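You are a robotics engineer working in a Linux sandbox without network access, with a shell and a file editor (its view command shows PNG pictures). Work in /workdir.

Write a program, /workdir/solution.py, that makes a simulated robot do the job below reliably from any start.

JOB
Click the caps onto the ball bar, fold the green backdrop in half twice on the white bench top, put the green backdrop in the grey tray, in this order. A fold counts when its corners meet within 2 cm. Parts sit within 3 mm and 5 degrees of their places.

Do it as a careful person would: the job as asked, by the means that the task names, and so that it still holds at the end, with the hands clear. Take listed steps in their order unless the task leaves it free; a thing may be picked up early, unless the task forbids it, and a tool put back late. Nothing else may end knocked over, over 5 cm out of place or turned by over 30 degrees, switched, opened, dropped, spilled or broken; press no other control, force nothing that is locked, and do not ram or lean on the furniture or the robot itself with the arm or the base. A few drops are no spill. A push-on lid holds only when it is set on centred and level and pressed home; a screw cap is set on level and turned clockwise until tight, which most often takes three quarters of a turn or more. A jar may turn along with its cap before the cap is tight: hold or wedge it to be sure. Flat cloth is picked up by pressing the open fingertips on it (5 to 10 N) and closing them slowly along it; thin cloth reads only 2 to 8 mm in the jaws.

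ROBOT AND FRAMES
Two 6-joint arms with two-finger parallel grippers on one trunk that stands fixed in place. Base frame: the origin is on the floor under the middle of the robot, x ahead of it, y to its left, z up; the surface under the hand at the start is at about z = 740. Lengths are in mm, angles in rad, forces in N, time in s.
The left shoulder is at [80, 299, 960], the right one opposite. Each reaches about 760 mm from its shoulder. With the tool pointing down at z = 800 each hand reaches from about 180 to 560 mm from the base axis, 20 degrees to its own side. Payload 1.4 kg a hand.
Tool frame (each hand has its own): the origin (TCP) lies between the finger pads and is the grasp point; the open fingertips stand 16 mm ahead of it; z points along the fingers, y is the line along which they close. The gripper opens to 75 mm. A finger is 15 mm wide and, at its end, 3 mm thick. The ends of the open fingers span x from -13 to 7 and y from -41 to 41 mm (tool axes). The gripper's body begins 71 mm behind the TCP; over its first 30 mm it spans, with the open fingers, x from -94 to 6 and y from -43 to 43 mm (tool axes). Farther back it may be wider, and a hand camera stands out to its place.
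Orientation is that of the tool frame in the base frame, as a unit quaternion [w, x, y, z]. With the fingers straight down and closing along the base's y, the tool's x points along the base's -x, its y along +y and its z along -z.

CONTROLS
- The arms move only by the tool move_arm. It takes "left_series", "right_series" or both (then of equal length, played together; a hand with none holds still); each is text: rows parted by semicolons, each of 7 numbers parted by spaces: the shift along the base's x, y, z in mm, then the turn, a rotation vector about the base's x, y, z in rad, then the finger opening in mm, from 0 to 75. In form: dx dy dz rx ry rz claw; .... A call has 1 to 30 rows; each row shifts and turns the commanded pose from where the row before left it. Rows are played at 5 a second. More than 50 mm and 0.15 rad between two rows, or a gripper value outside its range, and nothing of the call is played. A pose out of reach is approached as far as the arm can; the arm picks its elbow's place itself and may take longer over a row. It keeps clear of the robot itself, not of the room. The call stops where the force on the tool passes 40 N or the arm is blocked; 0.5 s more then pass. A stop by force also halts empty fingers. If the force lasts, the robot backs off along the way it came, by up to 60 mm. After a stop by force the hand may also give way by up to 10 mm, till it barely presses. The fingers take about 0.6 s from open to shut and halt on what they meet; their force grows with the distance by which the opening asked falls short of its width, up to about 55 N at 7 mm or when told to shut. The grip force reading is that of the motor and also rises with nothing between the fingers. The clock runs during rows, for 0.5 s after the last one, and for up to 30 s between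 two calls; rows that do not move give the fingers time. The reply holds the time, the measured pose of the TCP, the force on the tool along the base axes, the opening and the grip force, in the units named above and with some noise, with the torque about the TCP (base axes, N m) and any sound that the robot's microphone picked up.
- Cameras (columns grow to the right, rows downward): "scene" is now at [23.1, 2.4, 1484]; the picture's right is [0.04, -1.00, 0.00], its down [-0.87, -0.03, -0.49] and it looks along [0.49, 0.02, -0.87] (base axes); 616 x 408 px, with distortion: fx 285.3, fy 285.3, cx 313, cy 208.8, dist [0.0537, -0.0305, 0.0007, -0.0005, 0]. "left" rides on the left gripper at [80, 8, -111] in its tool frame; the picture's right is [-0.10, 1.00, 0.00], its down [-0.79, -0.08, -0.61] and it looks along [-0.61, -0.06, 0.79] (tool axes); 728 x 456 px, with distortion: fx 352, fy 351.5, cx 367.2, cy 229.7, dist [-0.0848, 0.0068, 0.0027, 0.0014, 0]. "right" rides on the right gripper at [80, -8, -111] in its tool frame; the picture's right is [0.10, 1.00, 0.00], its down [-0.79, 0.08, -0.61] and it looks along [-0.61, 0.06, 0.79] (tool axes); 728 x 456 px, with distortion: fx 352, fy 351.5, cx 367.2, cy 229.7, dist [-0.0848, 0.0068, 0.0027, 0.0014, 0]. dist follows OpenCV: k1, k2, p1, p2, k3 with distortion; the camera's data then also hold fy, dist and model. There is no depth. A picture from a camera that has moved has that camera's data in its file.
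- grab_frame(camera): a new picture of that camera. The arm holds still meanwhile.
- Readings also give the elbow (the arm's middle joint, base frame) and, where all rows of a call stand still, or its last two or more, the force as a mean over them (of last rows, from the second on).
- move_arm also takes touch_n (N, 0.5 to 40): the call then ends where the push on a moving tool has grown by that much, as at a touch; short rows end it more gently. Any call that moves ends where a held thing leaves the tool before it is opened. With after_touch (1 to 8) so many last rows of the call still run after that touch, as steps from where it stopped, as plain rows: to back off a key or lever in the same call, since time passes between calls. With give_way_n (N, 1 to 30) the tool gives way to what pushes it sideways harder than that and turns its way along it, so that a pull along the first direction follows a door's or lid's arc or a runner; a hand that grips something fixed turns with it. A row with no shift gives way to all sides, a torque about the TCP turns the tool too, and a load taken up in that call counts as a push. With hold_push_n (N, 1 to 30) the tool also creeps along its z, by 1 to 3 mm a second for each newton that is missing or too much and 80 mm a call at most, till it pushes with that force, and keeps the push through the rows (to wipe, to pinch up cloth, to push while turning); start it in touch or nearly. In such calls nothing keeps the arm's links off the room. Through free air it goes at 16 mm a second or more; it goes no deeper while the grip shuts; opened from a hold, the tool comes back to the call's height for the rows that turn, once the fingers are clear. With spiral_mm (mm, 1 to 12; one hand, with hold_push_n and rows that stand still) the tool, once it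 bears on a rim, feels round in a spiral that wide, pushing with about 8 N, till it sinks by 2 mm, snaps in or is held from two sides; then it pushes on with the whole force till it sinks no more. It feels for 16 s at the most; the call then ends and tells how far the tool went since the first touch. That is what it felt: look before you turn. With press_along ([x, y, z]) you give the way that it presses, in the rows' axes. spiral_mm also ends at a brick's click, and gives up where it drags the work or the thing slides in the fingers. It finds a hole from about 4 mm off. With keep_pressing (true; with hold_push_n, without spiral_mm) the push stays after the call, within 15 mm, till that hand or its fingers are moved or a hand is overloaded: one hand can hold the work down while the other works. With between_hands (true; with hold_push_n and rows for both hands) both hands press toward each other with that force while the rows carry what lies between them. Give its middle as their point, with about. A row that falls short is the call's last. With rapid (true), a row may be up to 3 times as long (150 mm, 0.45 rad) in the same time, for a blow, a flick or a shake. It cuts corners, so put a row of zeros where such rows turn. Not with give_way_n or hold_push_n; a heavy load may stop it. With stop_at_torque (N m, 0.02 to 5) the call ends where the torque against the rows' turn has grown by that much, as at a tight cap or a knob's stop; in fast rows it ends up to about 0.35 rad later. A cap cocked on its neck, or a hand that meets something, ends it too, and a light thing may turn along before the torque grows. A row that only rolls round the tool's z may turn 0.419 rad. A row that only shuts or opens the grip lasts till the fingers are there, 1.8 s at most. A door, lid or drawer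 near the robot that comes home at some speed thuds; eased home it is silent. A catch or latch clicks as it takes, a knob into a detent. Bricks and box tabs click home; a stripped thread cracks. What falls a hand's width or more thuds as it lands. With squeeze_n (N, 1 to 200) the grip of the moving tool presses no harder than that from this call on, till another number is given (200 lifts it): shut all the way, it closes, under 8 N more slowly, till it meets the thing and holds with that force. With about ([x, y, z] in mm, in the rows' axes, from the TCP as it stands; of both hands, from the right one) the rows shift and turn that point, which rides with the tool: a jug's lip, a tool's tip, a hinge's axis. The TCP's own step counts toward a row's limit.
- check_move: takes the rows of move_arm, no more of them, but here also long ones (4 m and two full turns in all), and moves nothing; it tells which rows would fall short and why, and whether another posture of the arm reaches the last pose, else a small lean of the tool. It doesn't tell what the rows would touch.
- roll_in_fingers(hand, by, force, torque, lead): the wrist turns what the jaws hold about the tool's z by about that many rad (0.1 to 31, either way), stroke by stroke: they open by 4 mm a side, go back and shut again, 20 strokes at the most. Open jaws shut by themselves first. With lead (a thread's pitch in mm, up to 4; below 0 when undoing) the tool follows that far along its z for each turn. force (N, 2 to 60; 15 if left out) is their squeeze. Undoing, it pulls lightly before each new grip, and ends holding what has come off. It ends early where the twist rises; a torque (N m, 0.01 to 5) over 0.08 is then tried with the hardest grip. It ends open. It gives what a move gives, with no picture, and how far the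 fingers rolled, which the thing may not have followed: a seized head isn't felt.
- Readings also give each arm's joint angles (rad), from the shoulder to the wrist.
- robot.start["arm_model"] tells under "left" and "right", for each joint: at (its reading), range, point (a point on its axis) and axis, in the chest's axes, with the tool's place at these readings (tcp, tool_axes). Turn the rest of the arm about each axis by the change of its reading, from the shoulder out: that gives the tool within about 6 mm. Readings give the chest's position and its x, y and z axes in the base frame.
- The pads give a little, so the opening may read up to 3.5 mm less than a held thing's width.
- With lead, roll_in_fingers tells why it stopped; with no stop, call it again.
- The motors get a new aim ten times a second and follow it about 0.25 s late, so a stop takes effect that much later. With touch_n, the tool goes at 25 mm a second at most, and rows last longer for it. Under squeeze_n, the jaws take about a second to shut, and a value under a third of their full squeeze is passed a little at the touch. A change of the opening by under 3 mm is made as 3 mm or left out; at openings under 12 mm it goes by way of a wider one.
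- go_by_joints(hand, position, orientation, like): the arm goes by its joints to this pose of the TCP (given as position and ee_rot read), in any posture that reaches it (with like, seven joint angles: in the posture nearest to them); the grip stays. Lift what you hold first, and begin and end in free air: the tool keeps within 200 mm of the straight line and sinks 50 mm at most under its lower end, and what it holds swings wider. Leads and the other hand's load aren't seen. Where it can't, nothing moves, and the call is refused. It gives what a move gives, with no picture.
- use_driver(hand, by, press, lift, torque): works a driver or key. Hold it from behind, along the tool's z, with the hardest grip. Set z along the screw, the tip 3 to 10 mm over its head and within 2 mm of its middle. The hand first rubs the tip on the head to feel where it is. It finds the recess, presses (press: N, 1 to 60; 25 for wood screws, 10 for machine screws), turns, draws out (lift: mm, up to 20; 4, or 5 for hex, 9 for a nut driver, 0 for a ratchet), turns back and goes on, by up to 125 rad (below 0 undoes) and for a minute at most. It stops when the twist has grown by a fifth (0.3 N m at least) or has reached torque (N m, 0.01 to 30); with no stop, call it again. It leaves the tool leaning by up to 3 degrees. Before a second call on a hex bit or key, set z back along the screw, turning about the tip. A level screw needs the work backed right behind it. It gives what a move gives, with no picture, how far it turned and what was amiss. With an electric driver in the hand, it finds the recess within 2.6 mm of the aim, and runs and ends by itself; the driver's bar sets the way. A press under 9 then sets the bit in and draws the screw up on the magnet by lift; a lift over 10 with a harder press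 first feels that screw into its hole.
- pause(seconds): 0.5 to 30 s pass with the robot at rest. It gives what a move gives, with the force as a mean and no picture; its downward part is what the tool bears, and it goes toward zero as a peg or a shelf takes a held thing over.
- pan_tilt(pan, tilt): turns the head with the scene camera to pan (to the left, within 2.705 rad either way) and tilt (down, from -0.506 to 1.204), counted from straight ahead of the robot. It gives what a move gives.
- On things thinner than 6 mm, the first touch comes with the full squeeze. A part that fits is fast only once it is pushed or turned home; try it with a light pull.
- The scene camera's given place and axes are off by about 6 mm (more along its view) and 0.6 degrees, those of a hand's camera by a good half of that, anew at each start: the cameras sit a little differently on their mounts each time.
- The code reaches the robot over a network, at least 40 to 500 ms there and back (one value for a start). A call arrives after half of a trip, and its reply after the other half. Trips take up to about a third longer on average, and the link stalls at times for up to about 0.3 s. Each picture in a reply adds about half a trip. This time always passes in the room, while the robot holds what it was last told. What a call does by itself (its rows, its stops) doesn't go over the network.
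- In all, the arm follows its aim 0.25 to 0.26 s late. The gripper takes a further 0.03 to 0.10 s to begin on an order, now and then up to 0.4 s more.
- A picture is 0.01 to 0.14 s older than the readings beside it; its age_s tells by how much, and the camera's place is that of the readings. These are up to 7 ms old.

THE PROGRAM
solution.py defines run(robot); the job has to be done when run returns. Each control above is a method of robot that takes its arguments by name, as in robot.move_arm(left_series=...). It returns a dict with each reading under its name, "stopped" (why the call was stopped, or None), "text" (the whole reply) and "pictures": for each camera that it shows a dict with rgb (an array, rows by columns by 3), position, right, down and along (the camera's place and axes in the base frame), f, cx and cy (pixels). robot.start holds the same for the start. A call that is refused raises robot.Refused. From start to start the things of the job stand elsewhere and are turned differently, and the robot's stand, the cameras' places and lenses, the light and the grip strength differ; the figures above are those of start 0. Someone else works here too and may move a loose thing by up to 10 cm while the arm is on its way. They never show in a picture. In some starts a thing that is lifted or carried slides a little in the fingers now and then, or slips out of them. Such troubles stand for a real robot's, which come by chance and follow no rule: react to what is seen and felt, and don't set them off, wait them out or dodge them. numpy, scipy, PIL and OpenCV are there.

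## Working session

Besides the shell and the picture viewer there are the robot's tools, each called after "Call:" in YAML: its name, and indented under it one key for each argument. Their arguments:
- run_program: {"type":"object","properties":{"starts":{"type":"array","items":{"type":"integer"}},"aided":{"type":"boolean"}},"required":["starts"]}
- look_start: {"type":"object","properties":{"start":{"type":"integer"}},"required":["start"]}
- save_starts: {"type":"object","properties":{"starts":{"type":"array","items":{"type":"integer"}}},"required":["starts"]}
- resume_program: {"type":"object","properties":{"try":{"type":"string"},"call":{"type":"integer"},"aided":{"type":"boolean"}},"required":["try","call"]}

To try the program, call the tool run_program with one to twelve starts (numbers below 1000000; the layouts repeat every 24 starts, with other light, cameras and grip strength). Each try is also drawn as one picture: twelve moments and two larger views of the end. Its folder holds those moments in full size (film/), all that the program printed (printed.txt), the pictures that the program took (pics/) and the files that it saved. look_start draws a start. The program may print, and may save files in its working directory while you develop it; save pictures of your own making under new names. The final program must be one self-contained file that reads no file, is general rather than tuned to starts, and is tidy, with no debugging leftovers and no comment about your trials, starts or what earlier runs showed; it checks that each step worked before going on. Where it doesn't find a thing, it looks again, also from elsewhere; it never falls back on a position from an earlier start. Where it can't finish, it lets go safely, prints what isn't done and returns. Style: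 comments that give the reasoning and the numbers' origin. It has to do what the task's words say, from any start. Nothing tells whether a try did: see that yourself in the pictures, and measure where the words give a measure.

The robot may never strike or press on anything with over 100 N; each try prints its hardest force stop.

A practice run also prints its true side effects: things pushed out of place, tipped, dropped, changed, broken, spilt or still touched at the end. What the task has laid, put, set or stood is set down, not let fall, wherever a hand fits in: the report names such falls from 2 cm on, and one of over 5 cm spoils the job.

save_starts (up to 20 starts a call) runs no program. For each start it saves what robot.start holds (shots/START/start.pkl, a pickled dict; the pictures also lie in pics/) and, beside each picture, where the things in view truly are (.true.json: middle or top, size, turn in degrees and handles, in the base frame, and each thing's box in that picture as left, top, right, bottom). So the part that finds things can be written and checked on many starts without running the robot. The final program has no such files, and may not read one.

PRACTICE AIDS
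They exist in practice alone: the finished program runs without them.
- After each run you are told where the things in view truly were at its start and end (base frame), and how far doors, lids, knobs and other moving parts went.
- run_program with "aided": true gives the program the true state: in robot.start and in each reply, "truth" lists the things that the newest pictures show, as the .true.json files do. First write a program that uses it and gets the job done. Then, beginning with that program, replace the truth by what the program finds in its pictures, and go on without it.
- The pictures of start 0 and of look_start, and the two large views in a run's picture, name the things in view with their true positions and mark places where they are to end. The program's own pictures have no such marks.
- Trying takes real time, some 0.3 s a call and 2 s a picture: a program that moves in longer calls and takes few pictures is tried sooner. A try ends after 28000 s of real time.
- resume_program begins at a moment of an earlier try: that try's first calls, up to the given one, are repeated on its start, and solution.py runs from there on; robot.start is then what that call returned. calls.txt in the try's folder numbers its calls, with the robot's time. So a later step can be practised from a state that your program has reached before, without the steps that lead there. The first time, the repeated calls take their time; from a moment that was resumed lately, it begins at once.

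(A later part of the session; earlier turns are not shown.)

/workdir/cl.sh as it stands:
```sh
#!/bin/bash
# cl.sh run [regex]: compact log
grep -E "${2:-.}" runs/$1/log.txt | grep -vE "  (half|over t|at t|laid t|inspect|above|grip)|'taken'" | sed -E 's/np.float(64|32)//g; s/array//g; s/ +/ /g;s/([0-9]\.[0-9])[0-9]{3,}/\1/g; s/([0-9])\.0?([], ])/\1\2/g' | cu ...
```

```bash
cd /workdir; cat src/c_motion.py; cat sw.sh rs.sh gc.py; cat build.py
```

```text
# --------------------------------------------------------------------------------------
# Motion
# --------------------------------------------------------------------------------------

STIFFNESS = np.array([80, 80, 80, 10, 10, 10]) * 1000.0  # N mm/rad, from pressing on the bench
ROW_SHIFT, ROW_TURN = 48.0, 0.145  # just inside move_arm's limits for a row
OPEN = 75.0
TURN_WEIGHT = 70.0  # mm of miss that a turn of 1 rad counts as
HEAD_TURNS = [(0.15, 1.03), (0.5, 0.95), (-0.2, 0.95)]  # (pan, tilt); the first shows all of the job
# Raised high and pointing ahead, an arm hides nothing on the bench from the scene camera.
HOME = {hand: (np.array([400.0, 290 * s, 1150]), tool_axes(lean=50 * DEG)) for hand, s in SIDE.items()}


class Stopped(Exception):
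    """A move was cut short by force, or fell short of its pose."""


def as_text(rows):
    return "; ".join(" ".join(f"{v:.5f}" for v in row) for row in rows)


class Arm:
    """One arm's readings, and what it was last told."""

    def __init__(self, hand, calibration, reply):
        self.hand, self.calibration = hand, calibration
        self.read(reply)
        self.goal = self.q  # the motor angles wanted
        self.lead = np.zeros(6)  # the command's lead over them
        self.told = forward(hand, self.q)  # move_arm's rows count from this pose
        self.adrift = False  # True while `told` is only a guess
        self.opening = OPEN

    def read(self, reply):
        self.q = np.delete(np.array(reply[self.hand + "_joint angles"], float), 2)
        self.width = float(reply[self.hand + "_grip_width"])
        self.force = np.array(reply[self.hand + "_wrist_force"], float)

    @property
    def band(self):
        """How far short of its command each joint stops, as measured in slow sweeps.

        Every command leads the wanted angle by that much. At the shoulder and the elbow,
        the friction grows with the lever of the hand's weight.
        """
        points, _, (tip, _) = arm_chain(self.hand, self.goal)
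        shoulder, elbow = np.linalg.norm(((points[4] + tip) / 2 - points[1:3])[:, :2], axis=1)
        return np.array([0.4, 0.25 + 0.0032 * shoulder, 0.35 + 0.0022 * elbow, 1.2, 1.05, 0.72]) * DEG

    @property
    def pull(self):
        """For each joint, from -1 to 1, which way its motor pulls."""
        return np.clip((self.goal + self.lead - self.q) / (0.5 * self.band), -1, 1)

    @property
    def pose(self):
        """Where the tool truly is."""
        return self.calibration.tool_pose(self.hand, self.q, self.pull)

    @property
    def target(self):
        """Where the tool is meant to be."""
        return self.calibration.tool_pose(self.hand, self.goal, np.clip(self.lead / self.band, -1, 1))

    def angles(self, pose):
        return self.calibration.motor_angles(self.hand, pose)[0]

    def give(self, force):
        """How far the commands must lead the joints for the tool to push with this force."""
        points, axes, (tip, _) = arm_chain(self.hand, self.goal)
        return np.cross(axes, tip - points) @ force / STIFFNESS

    def rows_to(self, command, opening):
        """The rows that take the commanded pose to these joint angles."""
        pose = forward(self.hand, command)
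        shift, spin = pose[0] - self.told[0], turn_between(self.told[1], pose[1])
        self.told, self.opening = pose, opening
        return np.r_[shift, spin, opening]

    def step_to(self, q, opening, extra=0.0):
        """The row for one step of a path; `extra` is added to the command, to push."""
        band = self.band
        self.lead = np.clip(self.lead + 8 * (q - self.goal), -band, band)
        self.goal = q
        return self.rows_to(q + self.lead + extra, opening)


class Rig:
    """Moves the arms in true coordinates and takes calibrated pictures."""

    def __init__(self, robot):
        self.robot = robot
        self.calibration = Calibration()
        self.room = Room(self.calibration)
        self.arms = {hand: Arm(hand, self.calibration, robot.start) for hand in SIDE}
        self.reply = robot.start
        self.clicks = 0
        self.head = None

    def note(self, reply):
        self.reply = reply
        self.clicks += "snap" in reply["text"] or "click" in reply["text"]
        for arm in self.arms.values():
            arm.read(reply)
        return reply

    def play(self, rows, **options):
        """Plays {hand: rows} together, splitting rows that are too long for move_arm."""
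        count = max(len(series) for series in rows.values())
        table = np.array([list(series) + [np.r_[np.zeros(6), series[-1][6]]] * (count - len(series))
                          for series in rows.values()])
        size = np.maximum(np.linalg.norm(table[..., :3], axis=2) / ROW_SHIFT,
                          np.linalg.norm(table[..., 3:6], axis=2) / ROW_TURN)
        parts = np.maximum(np.ceil(size.max(0)), 1).astype(int)
        table[..., :6] /= parts[:, None]
        table = np.repeat(table, parts, axis=1)
        for first in range(0, table.shape[1], 30):
            series = {hand + "_series": as_text(part[first:first + 30]) for hand, part in zip(rows, table)}
            self.note(self.robot.move_arm(**series, **options))
            if self.reply["stopped"] or "out of reach" in self.reply["text"]:
                # The robot has changed the commanded pose to about where the arm got to.
                for arm in (self.arms[hand] for hand in rows):
                    arm.lead = arm.lead * ("now the measured one" not in self.reply["text"])
                    arm.goal, arm.told, arm.adrift = arm.q, forward(arm.hand, arm.q + arm.lead), True
                raise Stopped(self.reply["stopped"] or "a pose was out of reach")

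    def anchor(self, hand):
        """Makes the commanded pose known again; go_by_joints is the one absolute command."""
        arm = self.arms[hand]
        if arm.adrift:
            position, axes = forward(hand, arm.q)
            try:
                reply = self.robot.go_by_joints(
                    hand=hand, position=position.tolist(), like=np.insert(arm.q, 2, 0).tolist(),
                    orientation=np.roll(Rotation.from_matrix(axes).as_quat(), 1).tolist())
            except self.robot.Refused:
                return
            arm.goal, arm.lead, arm.told, arm.adrift = arm.q, np.zeros(6), (position, axes), bool(reply["stopped"])
            self.note(reply)

    def follow(self, paths, opening=None, **options):
        """Follows {hand: motor angles for each row}."""
        self.play({hand: [self.arms[hand].step_to(q, self.arms[hand].opening if opening is None else opening)
                          for q in path] for hand, path in paths.items()}, **options)

    def lines(self, ways, step=20.0, opening=None, **options):
        """Takes the hands, in step, along straight lines through {hand: poses}, `step` mm to a row."""
        paths = {hand: [] for hand in ways}
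        for legs in zip(*(zip([self.arms[hand].target, *poses], poses) for hand, poses in ways.items())):
            size = max(max(np.linalg.norm(b[0] - a[0]), 300 * np.linalg.norm(turn_between(a[1], b[1]))) for a, b in legs)
            count = int(size / step) + 1
            for hand, (a, b) in zip(ways, legs):
                paths[hand] += [self.arms[hand].angles(blend(a, b, (k + 1) / count)) for k in range(count)]
        self.follow({hand: path + path[-1:] for hand, path in paths.items()}, opening, **options)

    def line(self, hand, *poses, **options):
        self.lines({hand: poses}, **options)

    def joint_path(self, start, end):
        count = int(np.max(np.abs(end - start) / [0.07, 0.08, 0.08, 0.1, 0.12, 0.12])) + 1
        return list(np.linspace(start, end, count + 1)[1:])

    def swing(self, goals, opening=None):
        """Moves in joint space to {hand: motor angles}."""
        for hand in goals:
            self.anchor(hand)
        self.follow({hand: self.joint_path(self.arms[hand].goal, q) + [q] for hand, q in goals.items()}, opening)

    def path_clearance(self, hand, path, opening, held=None, **spared):
        """For each step of a path, the clearance from the room and the other arm; `held` is a cap's centre in tool axes."""
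        poses = [self.calibration.tool_pose(hand, q, 0.0) for q in path]
        poses = np.array([p for p, _ in poses]), np.array([r for _, r in poses])
        other = self.arms["left" if hand == "right" else "right"]
        gap = np.minimum(self.room.clearance(hand, poses, opening, **spared),
                         gap_between(body_balls(hand, poses, opening), body_balls(other.hand, other.pose, other.width)) - 30)
        if held is not None:
            centres = poses[0] + poses[1] @ held
            gap = np.minimum(gap, np.minimum(self.room.distance(centres, **spared), centres[:, 2] - BENCH_Z) - 32)
        return gap

    def allows(self, hand, path):
        """Whether the robot's own planner would follow the path all the way."""
        here, rows = self.arms[hand].told, []
        for k in np.unique(np.linspace(0, len(path) - 1, 30).astype(int)):
            pose = forward(hand, path[k])
            rows.append(np.r_[pose[0] - here[0], turn_between(here[1], pose[1]), self.arms[hand].opening])
            here = pose
        try:
            text = self.robot.check_move(**{hand + "_series": as_text(rows)})["text"]
            if "fall short" in text: P("  CHECK", [l[:110] for l in text.splitlines() if "short" in l]) if not getattr(self, "told", 0) else 0; self.told = "fall short" in text  #DEV
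            return "fall short" not in text
        except self.robot.Refused:
            return True  # too long to be checked in one go

    def paths_to(self, hand, pose):
        """Ways to a pose in joint space: direct ones first, then higher ones, then roundabout ones."""
        arm = self.arms[hand]
        start, end, inward = arm.target, arm.angles(pose), np.array([0.2, 0, 0, 0, 0, 0])
        for detour in ("none", "inward", "home"):
            for rise, fall in ((0, 0), (0, 40), (40, 0), (40, 40), (90, 90), (150, 150)):
                a, b = (np.clip(arm.angles(shifted(p, h * UP)), JOINT_LOW + 0.03, JOINT_HIGH - 0.03)
                        for p, h in ((start, rise), (pose, fall)))
                between = {"none": [], "inward": [a + inward, b + inward], "home": [arm.angles(HOME[hand])]}[detour]
                knots = [arm.goal, a, *between, b, end]
                yield [q for c, d in zip(knots, knots[1:]) if np.abs(d - c).max() > 0.02 for q in self.joint_path(c, d)] + [end]

    def travel(self, hand, pose, opening=None, held=None):
        """Takes the first way to a pose that keeps 20 mm clear, or as clear as its ends are; else the clearest."""
        self.anchor(hand)
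        arm = self.arms[hand]
        width = max(arm.width, opening or 0)
        ends = self.path_clearance(hand, [arm.goal, arm.angles(pose)], width, held).min() - 2
        tight = []
        for path in self.paths_to(hand, pose):
            gap = self.path_clearance(hand, path, width, held).min()
            if gap < min(20, ends):
                tight.append((gap, path))
            elif self.allows(hand, path):
                return self.follow({hand: path}, opening)
        P("  TIGHT", ends, [round(g) for g, _ in tight], arm.goal, arm.angles(pose))  #DEV
        for gap, path in sorted(tight, key=lambda way: -way[0]):
            if gap > 2 and self.allows(hand, path):
                return self.follow({hand: path}, opening)
        raise Stopped("there is no clear way")

    def back_off(self, hand):
        """Lifts a hand clear of whatever stopped it, as far as there is room."""
        arm = self.arms[hand]
        for _ in range(2):
            try:
                self.anchor(hand)
                pose = shifted(arm.target, 30 * UP)
                before, after = (self.room.ease(hand, (p[0][None], p[1][None]), arm.width)[0] for p in (arm.target, pose))
                if before < 20 and after > min(before, 2):
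                    self.line(hand, pose)
            except Stopped:
                continue

    def go_home(self, *hands):
        for hand in hands:
            if np.linalg.norm(self.arms[hand].target[0] - HOME[hand][0]) > 40:
                self.travel(hand, HOME[hand])

    def settle(self, hand, pose=None, within=1.2, tries=14):
        """Trims the joints' commands until the tool is at the pose. Gives the miss in mm.

        A joint that is set moving stops again some 0.2 degrees off by chance, so each try
        moves only the set of joints that promises to leave the smallest miss.
        """
        arm = self.arms[hand]
        pose = arm.target if pose is None else pose
        urge = np.zeros(6)  # extra lead for joints that did not budge
        for attempt in range(tries + 1):
            now = arm.pose
            miss = np.r_[pose[0] - now[0], TURN_WEIGHT * turn_between(now[1], pose[1])]
            if np.linalg.norm(miss) < within + 0.2 * attempt or attempt == tries:
                return np.linalg.norm(miss)
            points, axes, (tip, _) = arm_chain(hand, arm.q)
            effect = np.c_[np.cross(axes, tip - points), TURN_WEIGHT * axes].T
            choices = [(chosen, np.linalg.lstsq(effect * chosen, miss, rcond=None)[0]) for chosen in grid(*[(0, 1)] * 6)[1:]]
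            chosen, step = min(choices, key=lambda c: np.sum((miss - effect @ c[1]) ** 2) + np.sum((0.15 * DEG * effect * c[0]) ** 2))
            before, held, way = arm.q, arm.goal + arm.lead - arm.q, np.sign(step)
            lead = way * np.maximum(held * way, 0.8 * arm.band) + urge * (held * way > 0) * way
            # The joints left alone get some slack, or they might jump on later.
            slack = np.clip(held, -0.6 * arm.band, 0.6 * arm.band)
            arm.goal, arm.lead = arm.q + step, np.clip(np.where(chosen, lead, slack), -2 * arm.band, 2 * arm.band)
            self.play({hand: [arm.rows_to(arm.goal + arm.lead, arm.opening), np.r_[np.zeros(6), arm.opening]]})
            urge = 0.1 * arm.band * (chosen * (np.abs(arm.q - before) < 0.04 * DEG))
            self.misses = getattr(self, "misses", []) + [np.linalg.norm(miss)]  #DEV

    def grip(self, openings, rows=3, **options):
        for hand, opening in openings.items():
            self.arms[hand].opening = opening
        self.play({hand: [np.r_[np.zeros(6), opening]] * rows for hand, opening in openings.items()}, **options)

    def turn_head(self, pan, tilt):
        if self.head != (pan, tilt):
            self.head = pan, tilt
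            self.note(self.robot.pan_tilt(pan=pan, tilt=tilt))

    def as_view(self, camera, picture):
        view = View(camera, picture)
        if camera in SIDE:
            arm = self.arms[camera]
            offset, facing = nominal_mount(camera)
            axes = view.read_pose[1] @ facing.T  # the camera's data have more digits than the readings
            view.q, view.pull = inverse(camera, view.read_pose[0] - axes @ offset, axes)[0], arm.pull
            view.hidden = view.cover(gripper_parts(arm.width), self.calibration.mount[camera], 4)
        view.pose = self.calibration.camera_pose(view)
        return view

    def look(self, camera):
        reply = self.robot.grab_frame(camera=camera)
        self.clicks += "snap" in reply["text"] or "click" in reply["text"]
        view = self.as_view(camera, reply["pictures"][camera])
        view.truth = reply.get("truth")  #DEV
        self.views = getattr(self, "views", []) + [(view, set(self.room.capped))]  #DEV
        return view


# --------------------------------------------------------------------------------------
# Looking round
# --------------------------------------------------------------------------------------

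def viewpoints(rig, hand, target, ranges):
    """Comfortable poses from which a hand's camera sees a point past its fingers, and the camera's places."""
    turns = grid(np.arange(-120, 121, 20), np.arange(-30, 61, 15), (-30, 0, 30)) * DEG
    axes = np.array([tool_axes(*row) for row in turns])[:, None]
    sights = np.array([reach * unit([-0.36, across, 1]) for reach in ranges for across in (-0.35, 0, 0.35)])
    eyes = (target - (axes @ sights[..., None])[..., 0]).reshape(-1, 3)
    axes = np.repeat(axes, len(sights), 1).reshape(-1, 3, 3)
    positions = eyes - axes @ rig.calibration.mount[hand][0]
    good = (rig.room.ease(hand, (positions, axes), OPEN) > 14) & (positions[:, 2] > BENCH_Z + 100)
    return (positions[good], axes[good]), eyes[good]


def track_bar(rig, view, unsure=()):
    """Learns from the bar in a view. If it is not where it was, finds it anew. True if it was seen."""
    calibration, capped = rig.calibration, rig.room.capped
    if calibration.see_bar(view, capped, unsure):
        return True
    found = find_bar(view)
    if found is None:
        return False
    state, cov = calibration.x.copy(), calibration.cov.copy()
    calibration.set_landmark("bar", found, [12, 12, 3 * DEG])
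    if calibration.see_bar(view, capped, unsure):
        return True
    calibration.x, calibration.cov = state, cov
    return False


def calibrate(rig, hand, target, learn, count, ranges, turns=np.inf):
    """Pictures a landmark from postures as unlike each other as can be; `learn` takes each view.
    True if at least half as many views as asked for were of use."""
    (positions, axes), _ = viewpoints(rig, hand, target, ranges)
    angles = rig.arms[hand].angles((positions, axes))
    novelty = np.where(np.abs(angles - JOINT_MIDDLE).max(1) < turns, 9 - np.linalg.norm(angles - JOINT_MIDDLE, axis=1), 0)
    used = 0
    for _ in range(2 * count):
        if used == count or not novelty.any():
            break
        k = novelty.argmax()
        novelty = np.minimum(novelty, np.linalg.norm(angles - angles[k], axis=1))
        try:
            rig.travel(hand, (positions[k], axes[k]), OPEN)
        except Stopped:
            rig.anchor(hand)
            continue
        used += bool(learn(rig.look(hand)))
    return used >= count / 2


def get_bearings(rig):
    """Fits the hand cameras' mounts, finds the bar and calibrates the left arm on it."""
    calibration = rig.calibration
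    for hand in SIDE:
        calibration.mount[hand] = fit_mount(View(hand, rig.robot.start["pictures"][hand]))[0]
    rig.swing({hand: rig.arms[hand].angles(HOME[hand]) for hand in SIDE})  # straight up, into free air
    for pan, tilt in HEAD_TURNS:
        rig.turn_head(pan, tilt)
        view = rig.look("scene")
        found = find_bar(view)
        if found is not None:
            calibration.set_landmark("bar", found, [15, 15, 3 * DEG])
            if calibration.see_bar(view):
                break
    else:
        raise Failure("the ball bar was not found")
    rig.room.frame = calibration.bar.copy()
    if not calibrate(rig, "left", raised(calibration.bar, BAR_TOP), lambda view: track_bar(rig, view), 7, (290, 360), 1.3):
        raise Failure("the left arm could not be calibrated")
    rig.room.frame = calibration.bar.copy()
#!/bin/bash
# sw.sh RUNPREFIX [regex]: compact cloth logs of all starts of a run
for d in $(ls -d runs/$1_* | sort -V); do echo "== ${d#runs/}"; W=${W:-130} ./cl.sh ${d#runs/} "${2:-hooked|turn|laid|true|slung|STOP|EXC|TIGHT|REPLY}" | grep -v "true \[\[.*\], \[.*\], \[.*\], \[.*\]\] top 74"; done
#!/bin/bash
# rs.sh N regex: compact logs of the newest N runs
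for d in $(ls -d runs/* | sort -V | tail -$1); do echo "== ${d#runs/}"; W=${W:-150} ./cl.sh ${d#runs/} "${2:-.}"; done
import cv2,glob,sys,numpy as np
# gc.py N K: last K scene crops of the newest N runs (or run prefix)
a=sys.argv[1];K=int(sys.argv[2]);ims=[]
ds=sorted(glob.glob('runs/*'),key=lambda d:(int(d[5:].split('_')[0]),int(d.split('start')[1])))
ds=[d for d in ds if d[5:].startswith(a+'_')] if len(a)>2 else ds[-int(a):]
for d in ds:
    fs=sorted(glob.glob(d+'/pics/*scene.png'),key=lambda f:int(f.split('/')[-1].split('_')[0]));row=[]
    for f in ([fs[0]]*K+fs)[-K:]:
        im=cv2.imread(f);b,g,r=cv2.split(im.astype(int));m=(g-np.maximum(r,b)>30).astype(np.uint8)
        n,l,st,c=cv2.connectedComponentsWithStats(m);k=1+st[1:,4].argmax();x,y=c[k].astype(int)
        row.append(cv2.resize(cv2.getRectSubPix(im,(80,64),(int(x),int(y))),None,fx=2.5,fy=2.5,interpolation=cv2.INTER_CUBIC))
    col=np.vstack(row);cv2.putText(col,d.split('start')[1],(2,14),0,.5,(0,0,255),1);ims.append(col)
rows=[ims[i:i+7] for i in range(0,len(ims),7)]
cv2.imwrite('v/a.png',np.vstack([np.hstack(r+[ims[0]*0]*(len(rows[0])-len(r))) for r in rows]))
import glob,sys,re
final='final' in sys.argv
s=''.join(open(f).read() for f in sorted(glob.glob('/workdir/src/[a-y]_*.py')))
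if final:
    s=re.sub(r'(?ms)^[ ]*#DEV\{\n.*?#DEV\}\n','',s)
    s=''.join(l for l in s.splitlines(True) if '#DEV' not in l)
    open('/workdir/solution.py','w').write(s)
else:
    open('/workdir/lib.py','w').write(s)
    ex=[a for a in sys.argv[1:] if a.endswith('.py')]
    if ex or 'dev' in sys.argv: open('/workdir/solution.py','w').write(s+''.join('\n\n'+open(e).read() for e in ex))
```

```bash
cd /workdir; W=170 ./sw.sh 155 "hooked|turn|down|laid|true" | cut -c1-170
```

```text
== 155_start1
 true [[302, 180], [352, -196], [657, -154], [604, 221]] top 752.0
 true [[489, 206], [489, -182]] [0, -2, 2] [1, 2, 1] top 748.0
 hooked L0 draw29 r10 miss-1 w3.5 [[492, 198], [466, -176]] [0, -3, 2] [6, 1, 8] top 783.0
 turn x-1 y-261 rot2 [[491, 93], [469, -194]] [0, -4, 2] [3, 0, 6] top 928.0
 down [3, 6, 6, 6] [493, 95, 741] [[-20, -70, 12], [-18, -70, 20], [0, -3, 2]] MAX 74 top 770.0
 laid [493, 95, 741] [[-12, -15, 20], [-7, 0, 7], [0, -3, 2]] MAX 27 top 768.0
 true [502, 74, 741] [[-11, -11, 9], [-7, 0, 4], [-1, -4, 2]] MAX 17 top 768.0
 true [500, -257, 745] [[-4, -22, 7], [-9, -1, 6], [1, -3, 2]] MAX 23 top 784.0
== 155_start2
 true [[313, 247], [368, -129], [673, -83], [615, 291]] top 752.0
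 true [[541, 271], [531, -117]] [-22, 7, 2] [3, 11, 1] top 753.0
 hooked L8 draw90 r10 miss0.5 w3.6 [[542, 260], [512, -115]] [-22, 7, 2] [11, 7, 5] top 784.0
 turn x6 y-267 rot-1 [[535, 94], [506, -196]] [-21, 7, 2] [12, 7, 7] top 929.0
 down [11, 14, 14, 14] [534, 100, 741] [[-7, -63, 15], [-1, -53, 18], [-22, 8, 3]] MAX 73 top 767.0
 laid [534, 100, 741] [[0, -9, 11], [0, -4, 11], [-22, 8, 3]] MAX 28 top 765.0
 true [543, 83, 741] [[1, -10, 8], [0, -4, 4], [-21, 8, 3]] MAX 28 top 765.0
 true [615, -178, 745] [[13, -38, 7], [9, -28, 2], [-19, -2, 3]] MAX 48 top 766.0
== 155_start3
 true [[278, 316], [296, -63], [604, -47], [582, 331]] top 752.0
 true [[560, 295], [452, -79]] [-2, -2, 2] [2, 3, 2] top 747.0
 hooked L4 draw78 r10 miss-0.1 w3 [[560, 286], [433, -64]] [-2, -2, 2] [5, -1, 3] top 788.0
 turn x1 y-252 rot2 [[511, 135], [407, -131]] [-2, -3, 2] [5, -1, 5] top 937.0
 down [7, 10, 12, 12] [515, 140, 741] [[-41, -65, 7], [-43, -68, 14], [-2, -2, 2]] MAX 81 top 776.0
 laid [515, 140, 741] [[-15, -12, 18], [-7, 4, 7], [-2, -2, 2]] MAX 26 top 772.0
 true [519, 118, 741] [[-12, -9, 9], [-6, 5, 4], [-2, -3, 2]] MAX 17 top 773.0
 true [573, -128, 745] [[-4, -24, 7], [-10, 0, 6], [-1, -3, 2]] MAX 25 top 784.0
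== 155_start4
 true [[384, 213], [413, -165], [720, -139], [687, 237]] top 752.0
 true [[506, 221], [507, -168]] [1, -3, 2] [0, 2, 2] top 745.0
 hooked L0 draw52 r10 miss-1 w3.4 [[507, 212], [491, -160]] [1, -4, 2] [3, 0, 6] top 789.0
 turn x-11 y-251 rot2 [[514, 80], [486, -208]] [0, -4, 2] [2, 0, 6] top 931.0
 down [3, 6, 6, 6] [515, 83, 741] [[-18, -80, 12], [-22, -84, 17], [0, -4, 2]] MAX 88 top 775.0
 laid [515, 83, 741] [[-2, -13, 16], [0, 5, 11], [0, -4, 2]] MAX 20 top 770.0
 true [523, 65, 741] [[1, -12, 10], [0, 6, 6], [0, -4, 2]] MAX 18 top 768.0
 true [574, -229, 745] [[2, -26, 10], [-4, 0, 5], [0, -4, 2]] MAX 27 top 768.0
== 155_start5
 true [[249, 182], [330, -189], [631, -122], [546, 247]] top 752.0
 true [[498, 223], [498, -165]] [-1, -2, 2] [1, 2, 1] top 746.0
 hooked L0 draw55 r10 miss-0.3 w4.9 [[500, 217], [479, -158]] [0, -3, 2] [3, 9, 14] top 790.0
 turn x-10 y-249 rot3 [[504, 77], [480, -205]] [0, -3, 2] [5, 11, 10] top 934.0
 down [3, 6, 6, 5] [504, 81, 741] [[-15, -70, 16], [-14, -59, 26], [0, -2, 2]] MAX 73 top 768.0
 laid [504, 82, 741] [[-12, -16, 13], [-17, -5, 13], [0, -3, 2]] MAX 23 top 766.0
 true [514, 62, 741] [[-12, -14, 10], [-16, -1, 7], [-1, -2, 2]] MAX 20 top 766.0
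 true [477, -237, 745] [[-1, -36, 9], [-9, -20, 6], [0, -3, 2]] MAX 37 top 766.0
== 155_start8
 true [[375, 124], [408, -254], [714, -226], [679, 150]] top 752.0
 true [[547, 127], [547, -261]] [0, -2, 3] [0, 2, 2] top 748.0
 hooked L0 draw30 r10 miss0.1 w3.8 [[548, 116], [518, -255]] [0, -2, 3] [3, 0, 5] top 784.0
 turn x4 y-256 rot1 [[543, 9], [516, -277]] [0, -3, 3] [9, 2, 2] top 930.0
 down [3, 6, 6, 6] [544, 6, 741] [[-16, -65, 7], [-18, -66, 10], [0, -3, 3]] MAX 69 top 774.0
 laid [544, 6, 741] [[-6, -12, 19], [-3, 9, 7], [0, -3, 3]] MAX 24 top 772.0
 true [550, -13, 741] [[-3, -10, 10], [-2, 8, 3], [0, -3, 2]] MAX 19 top 770.0
 true [567, -357, 745] [[3, -26, 10], [-6, -3, 6], [1, -5, 2]] MAX 28 top 776.0
```

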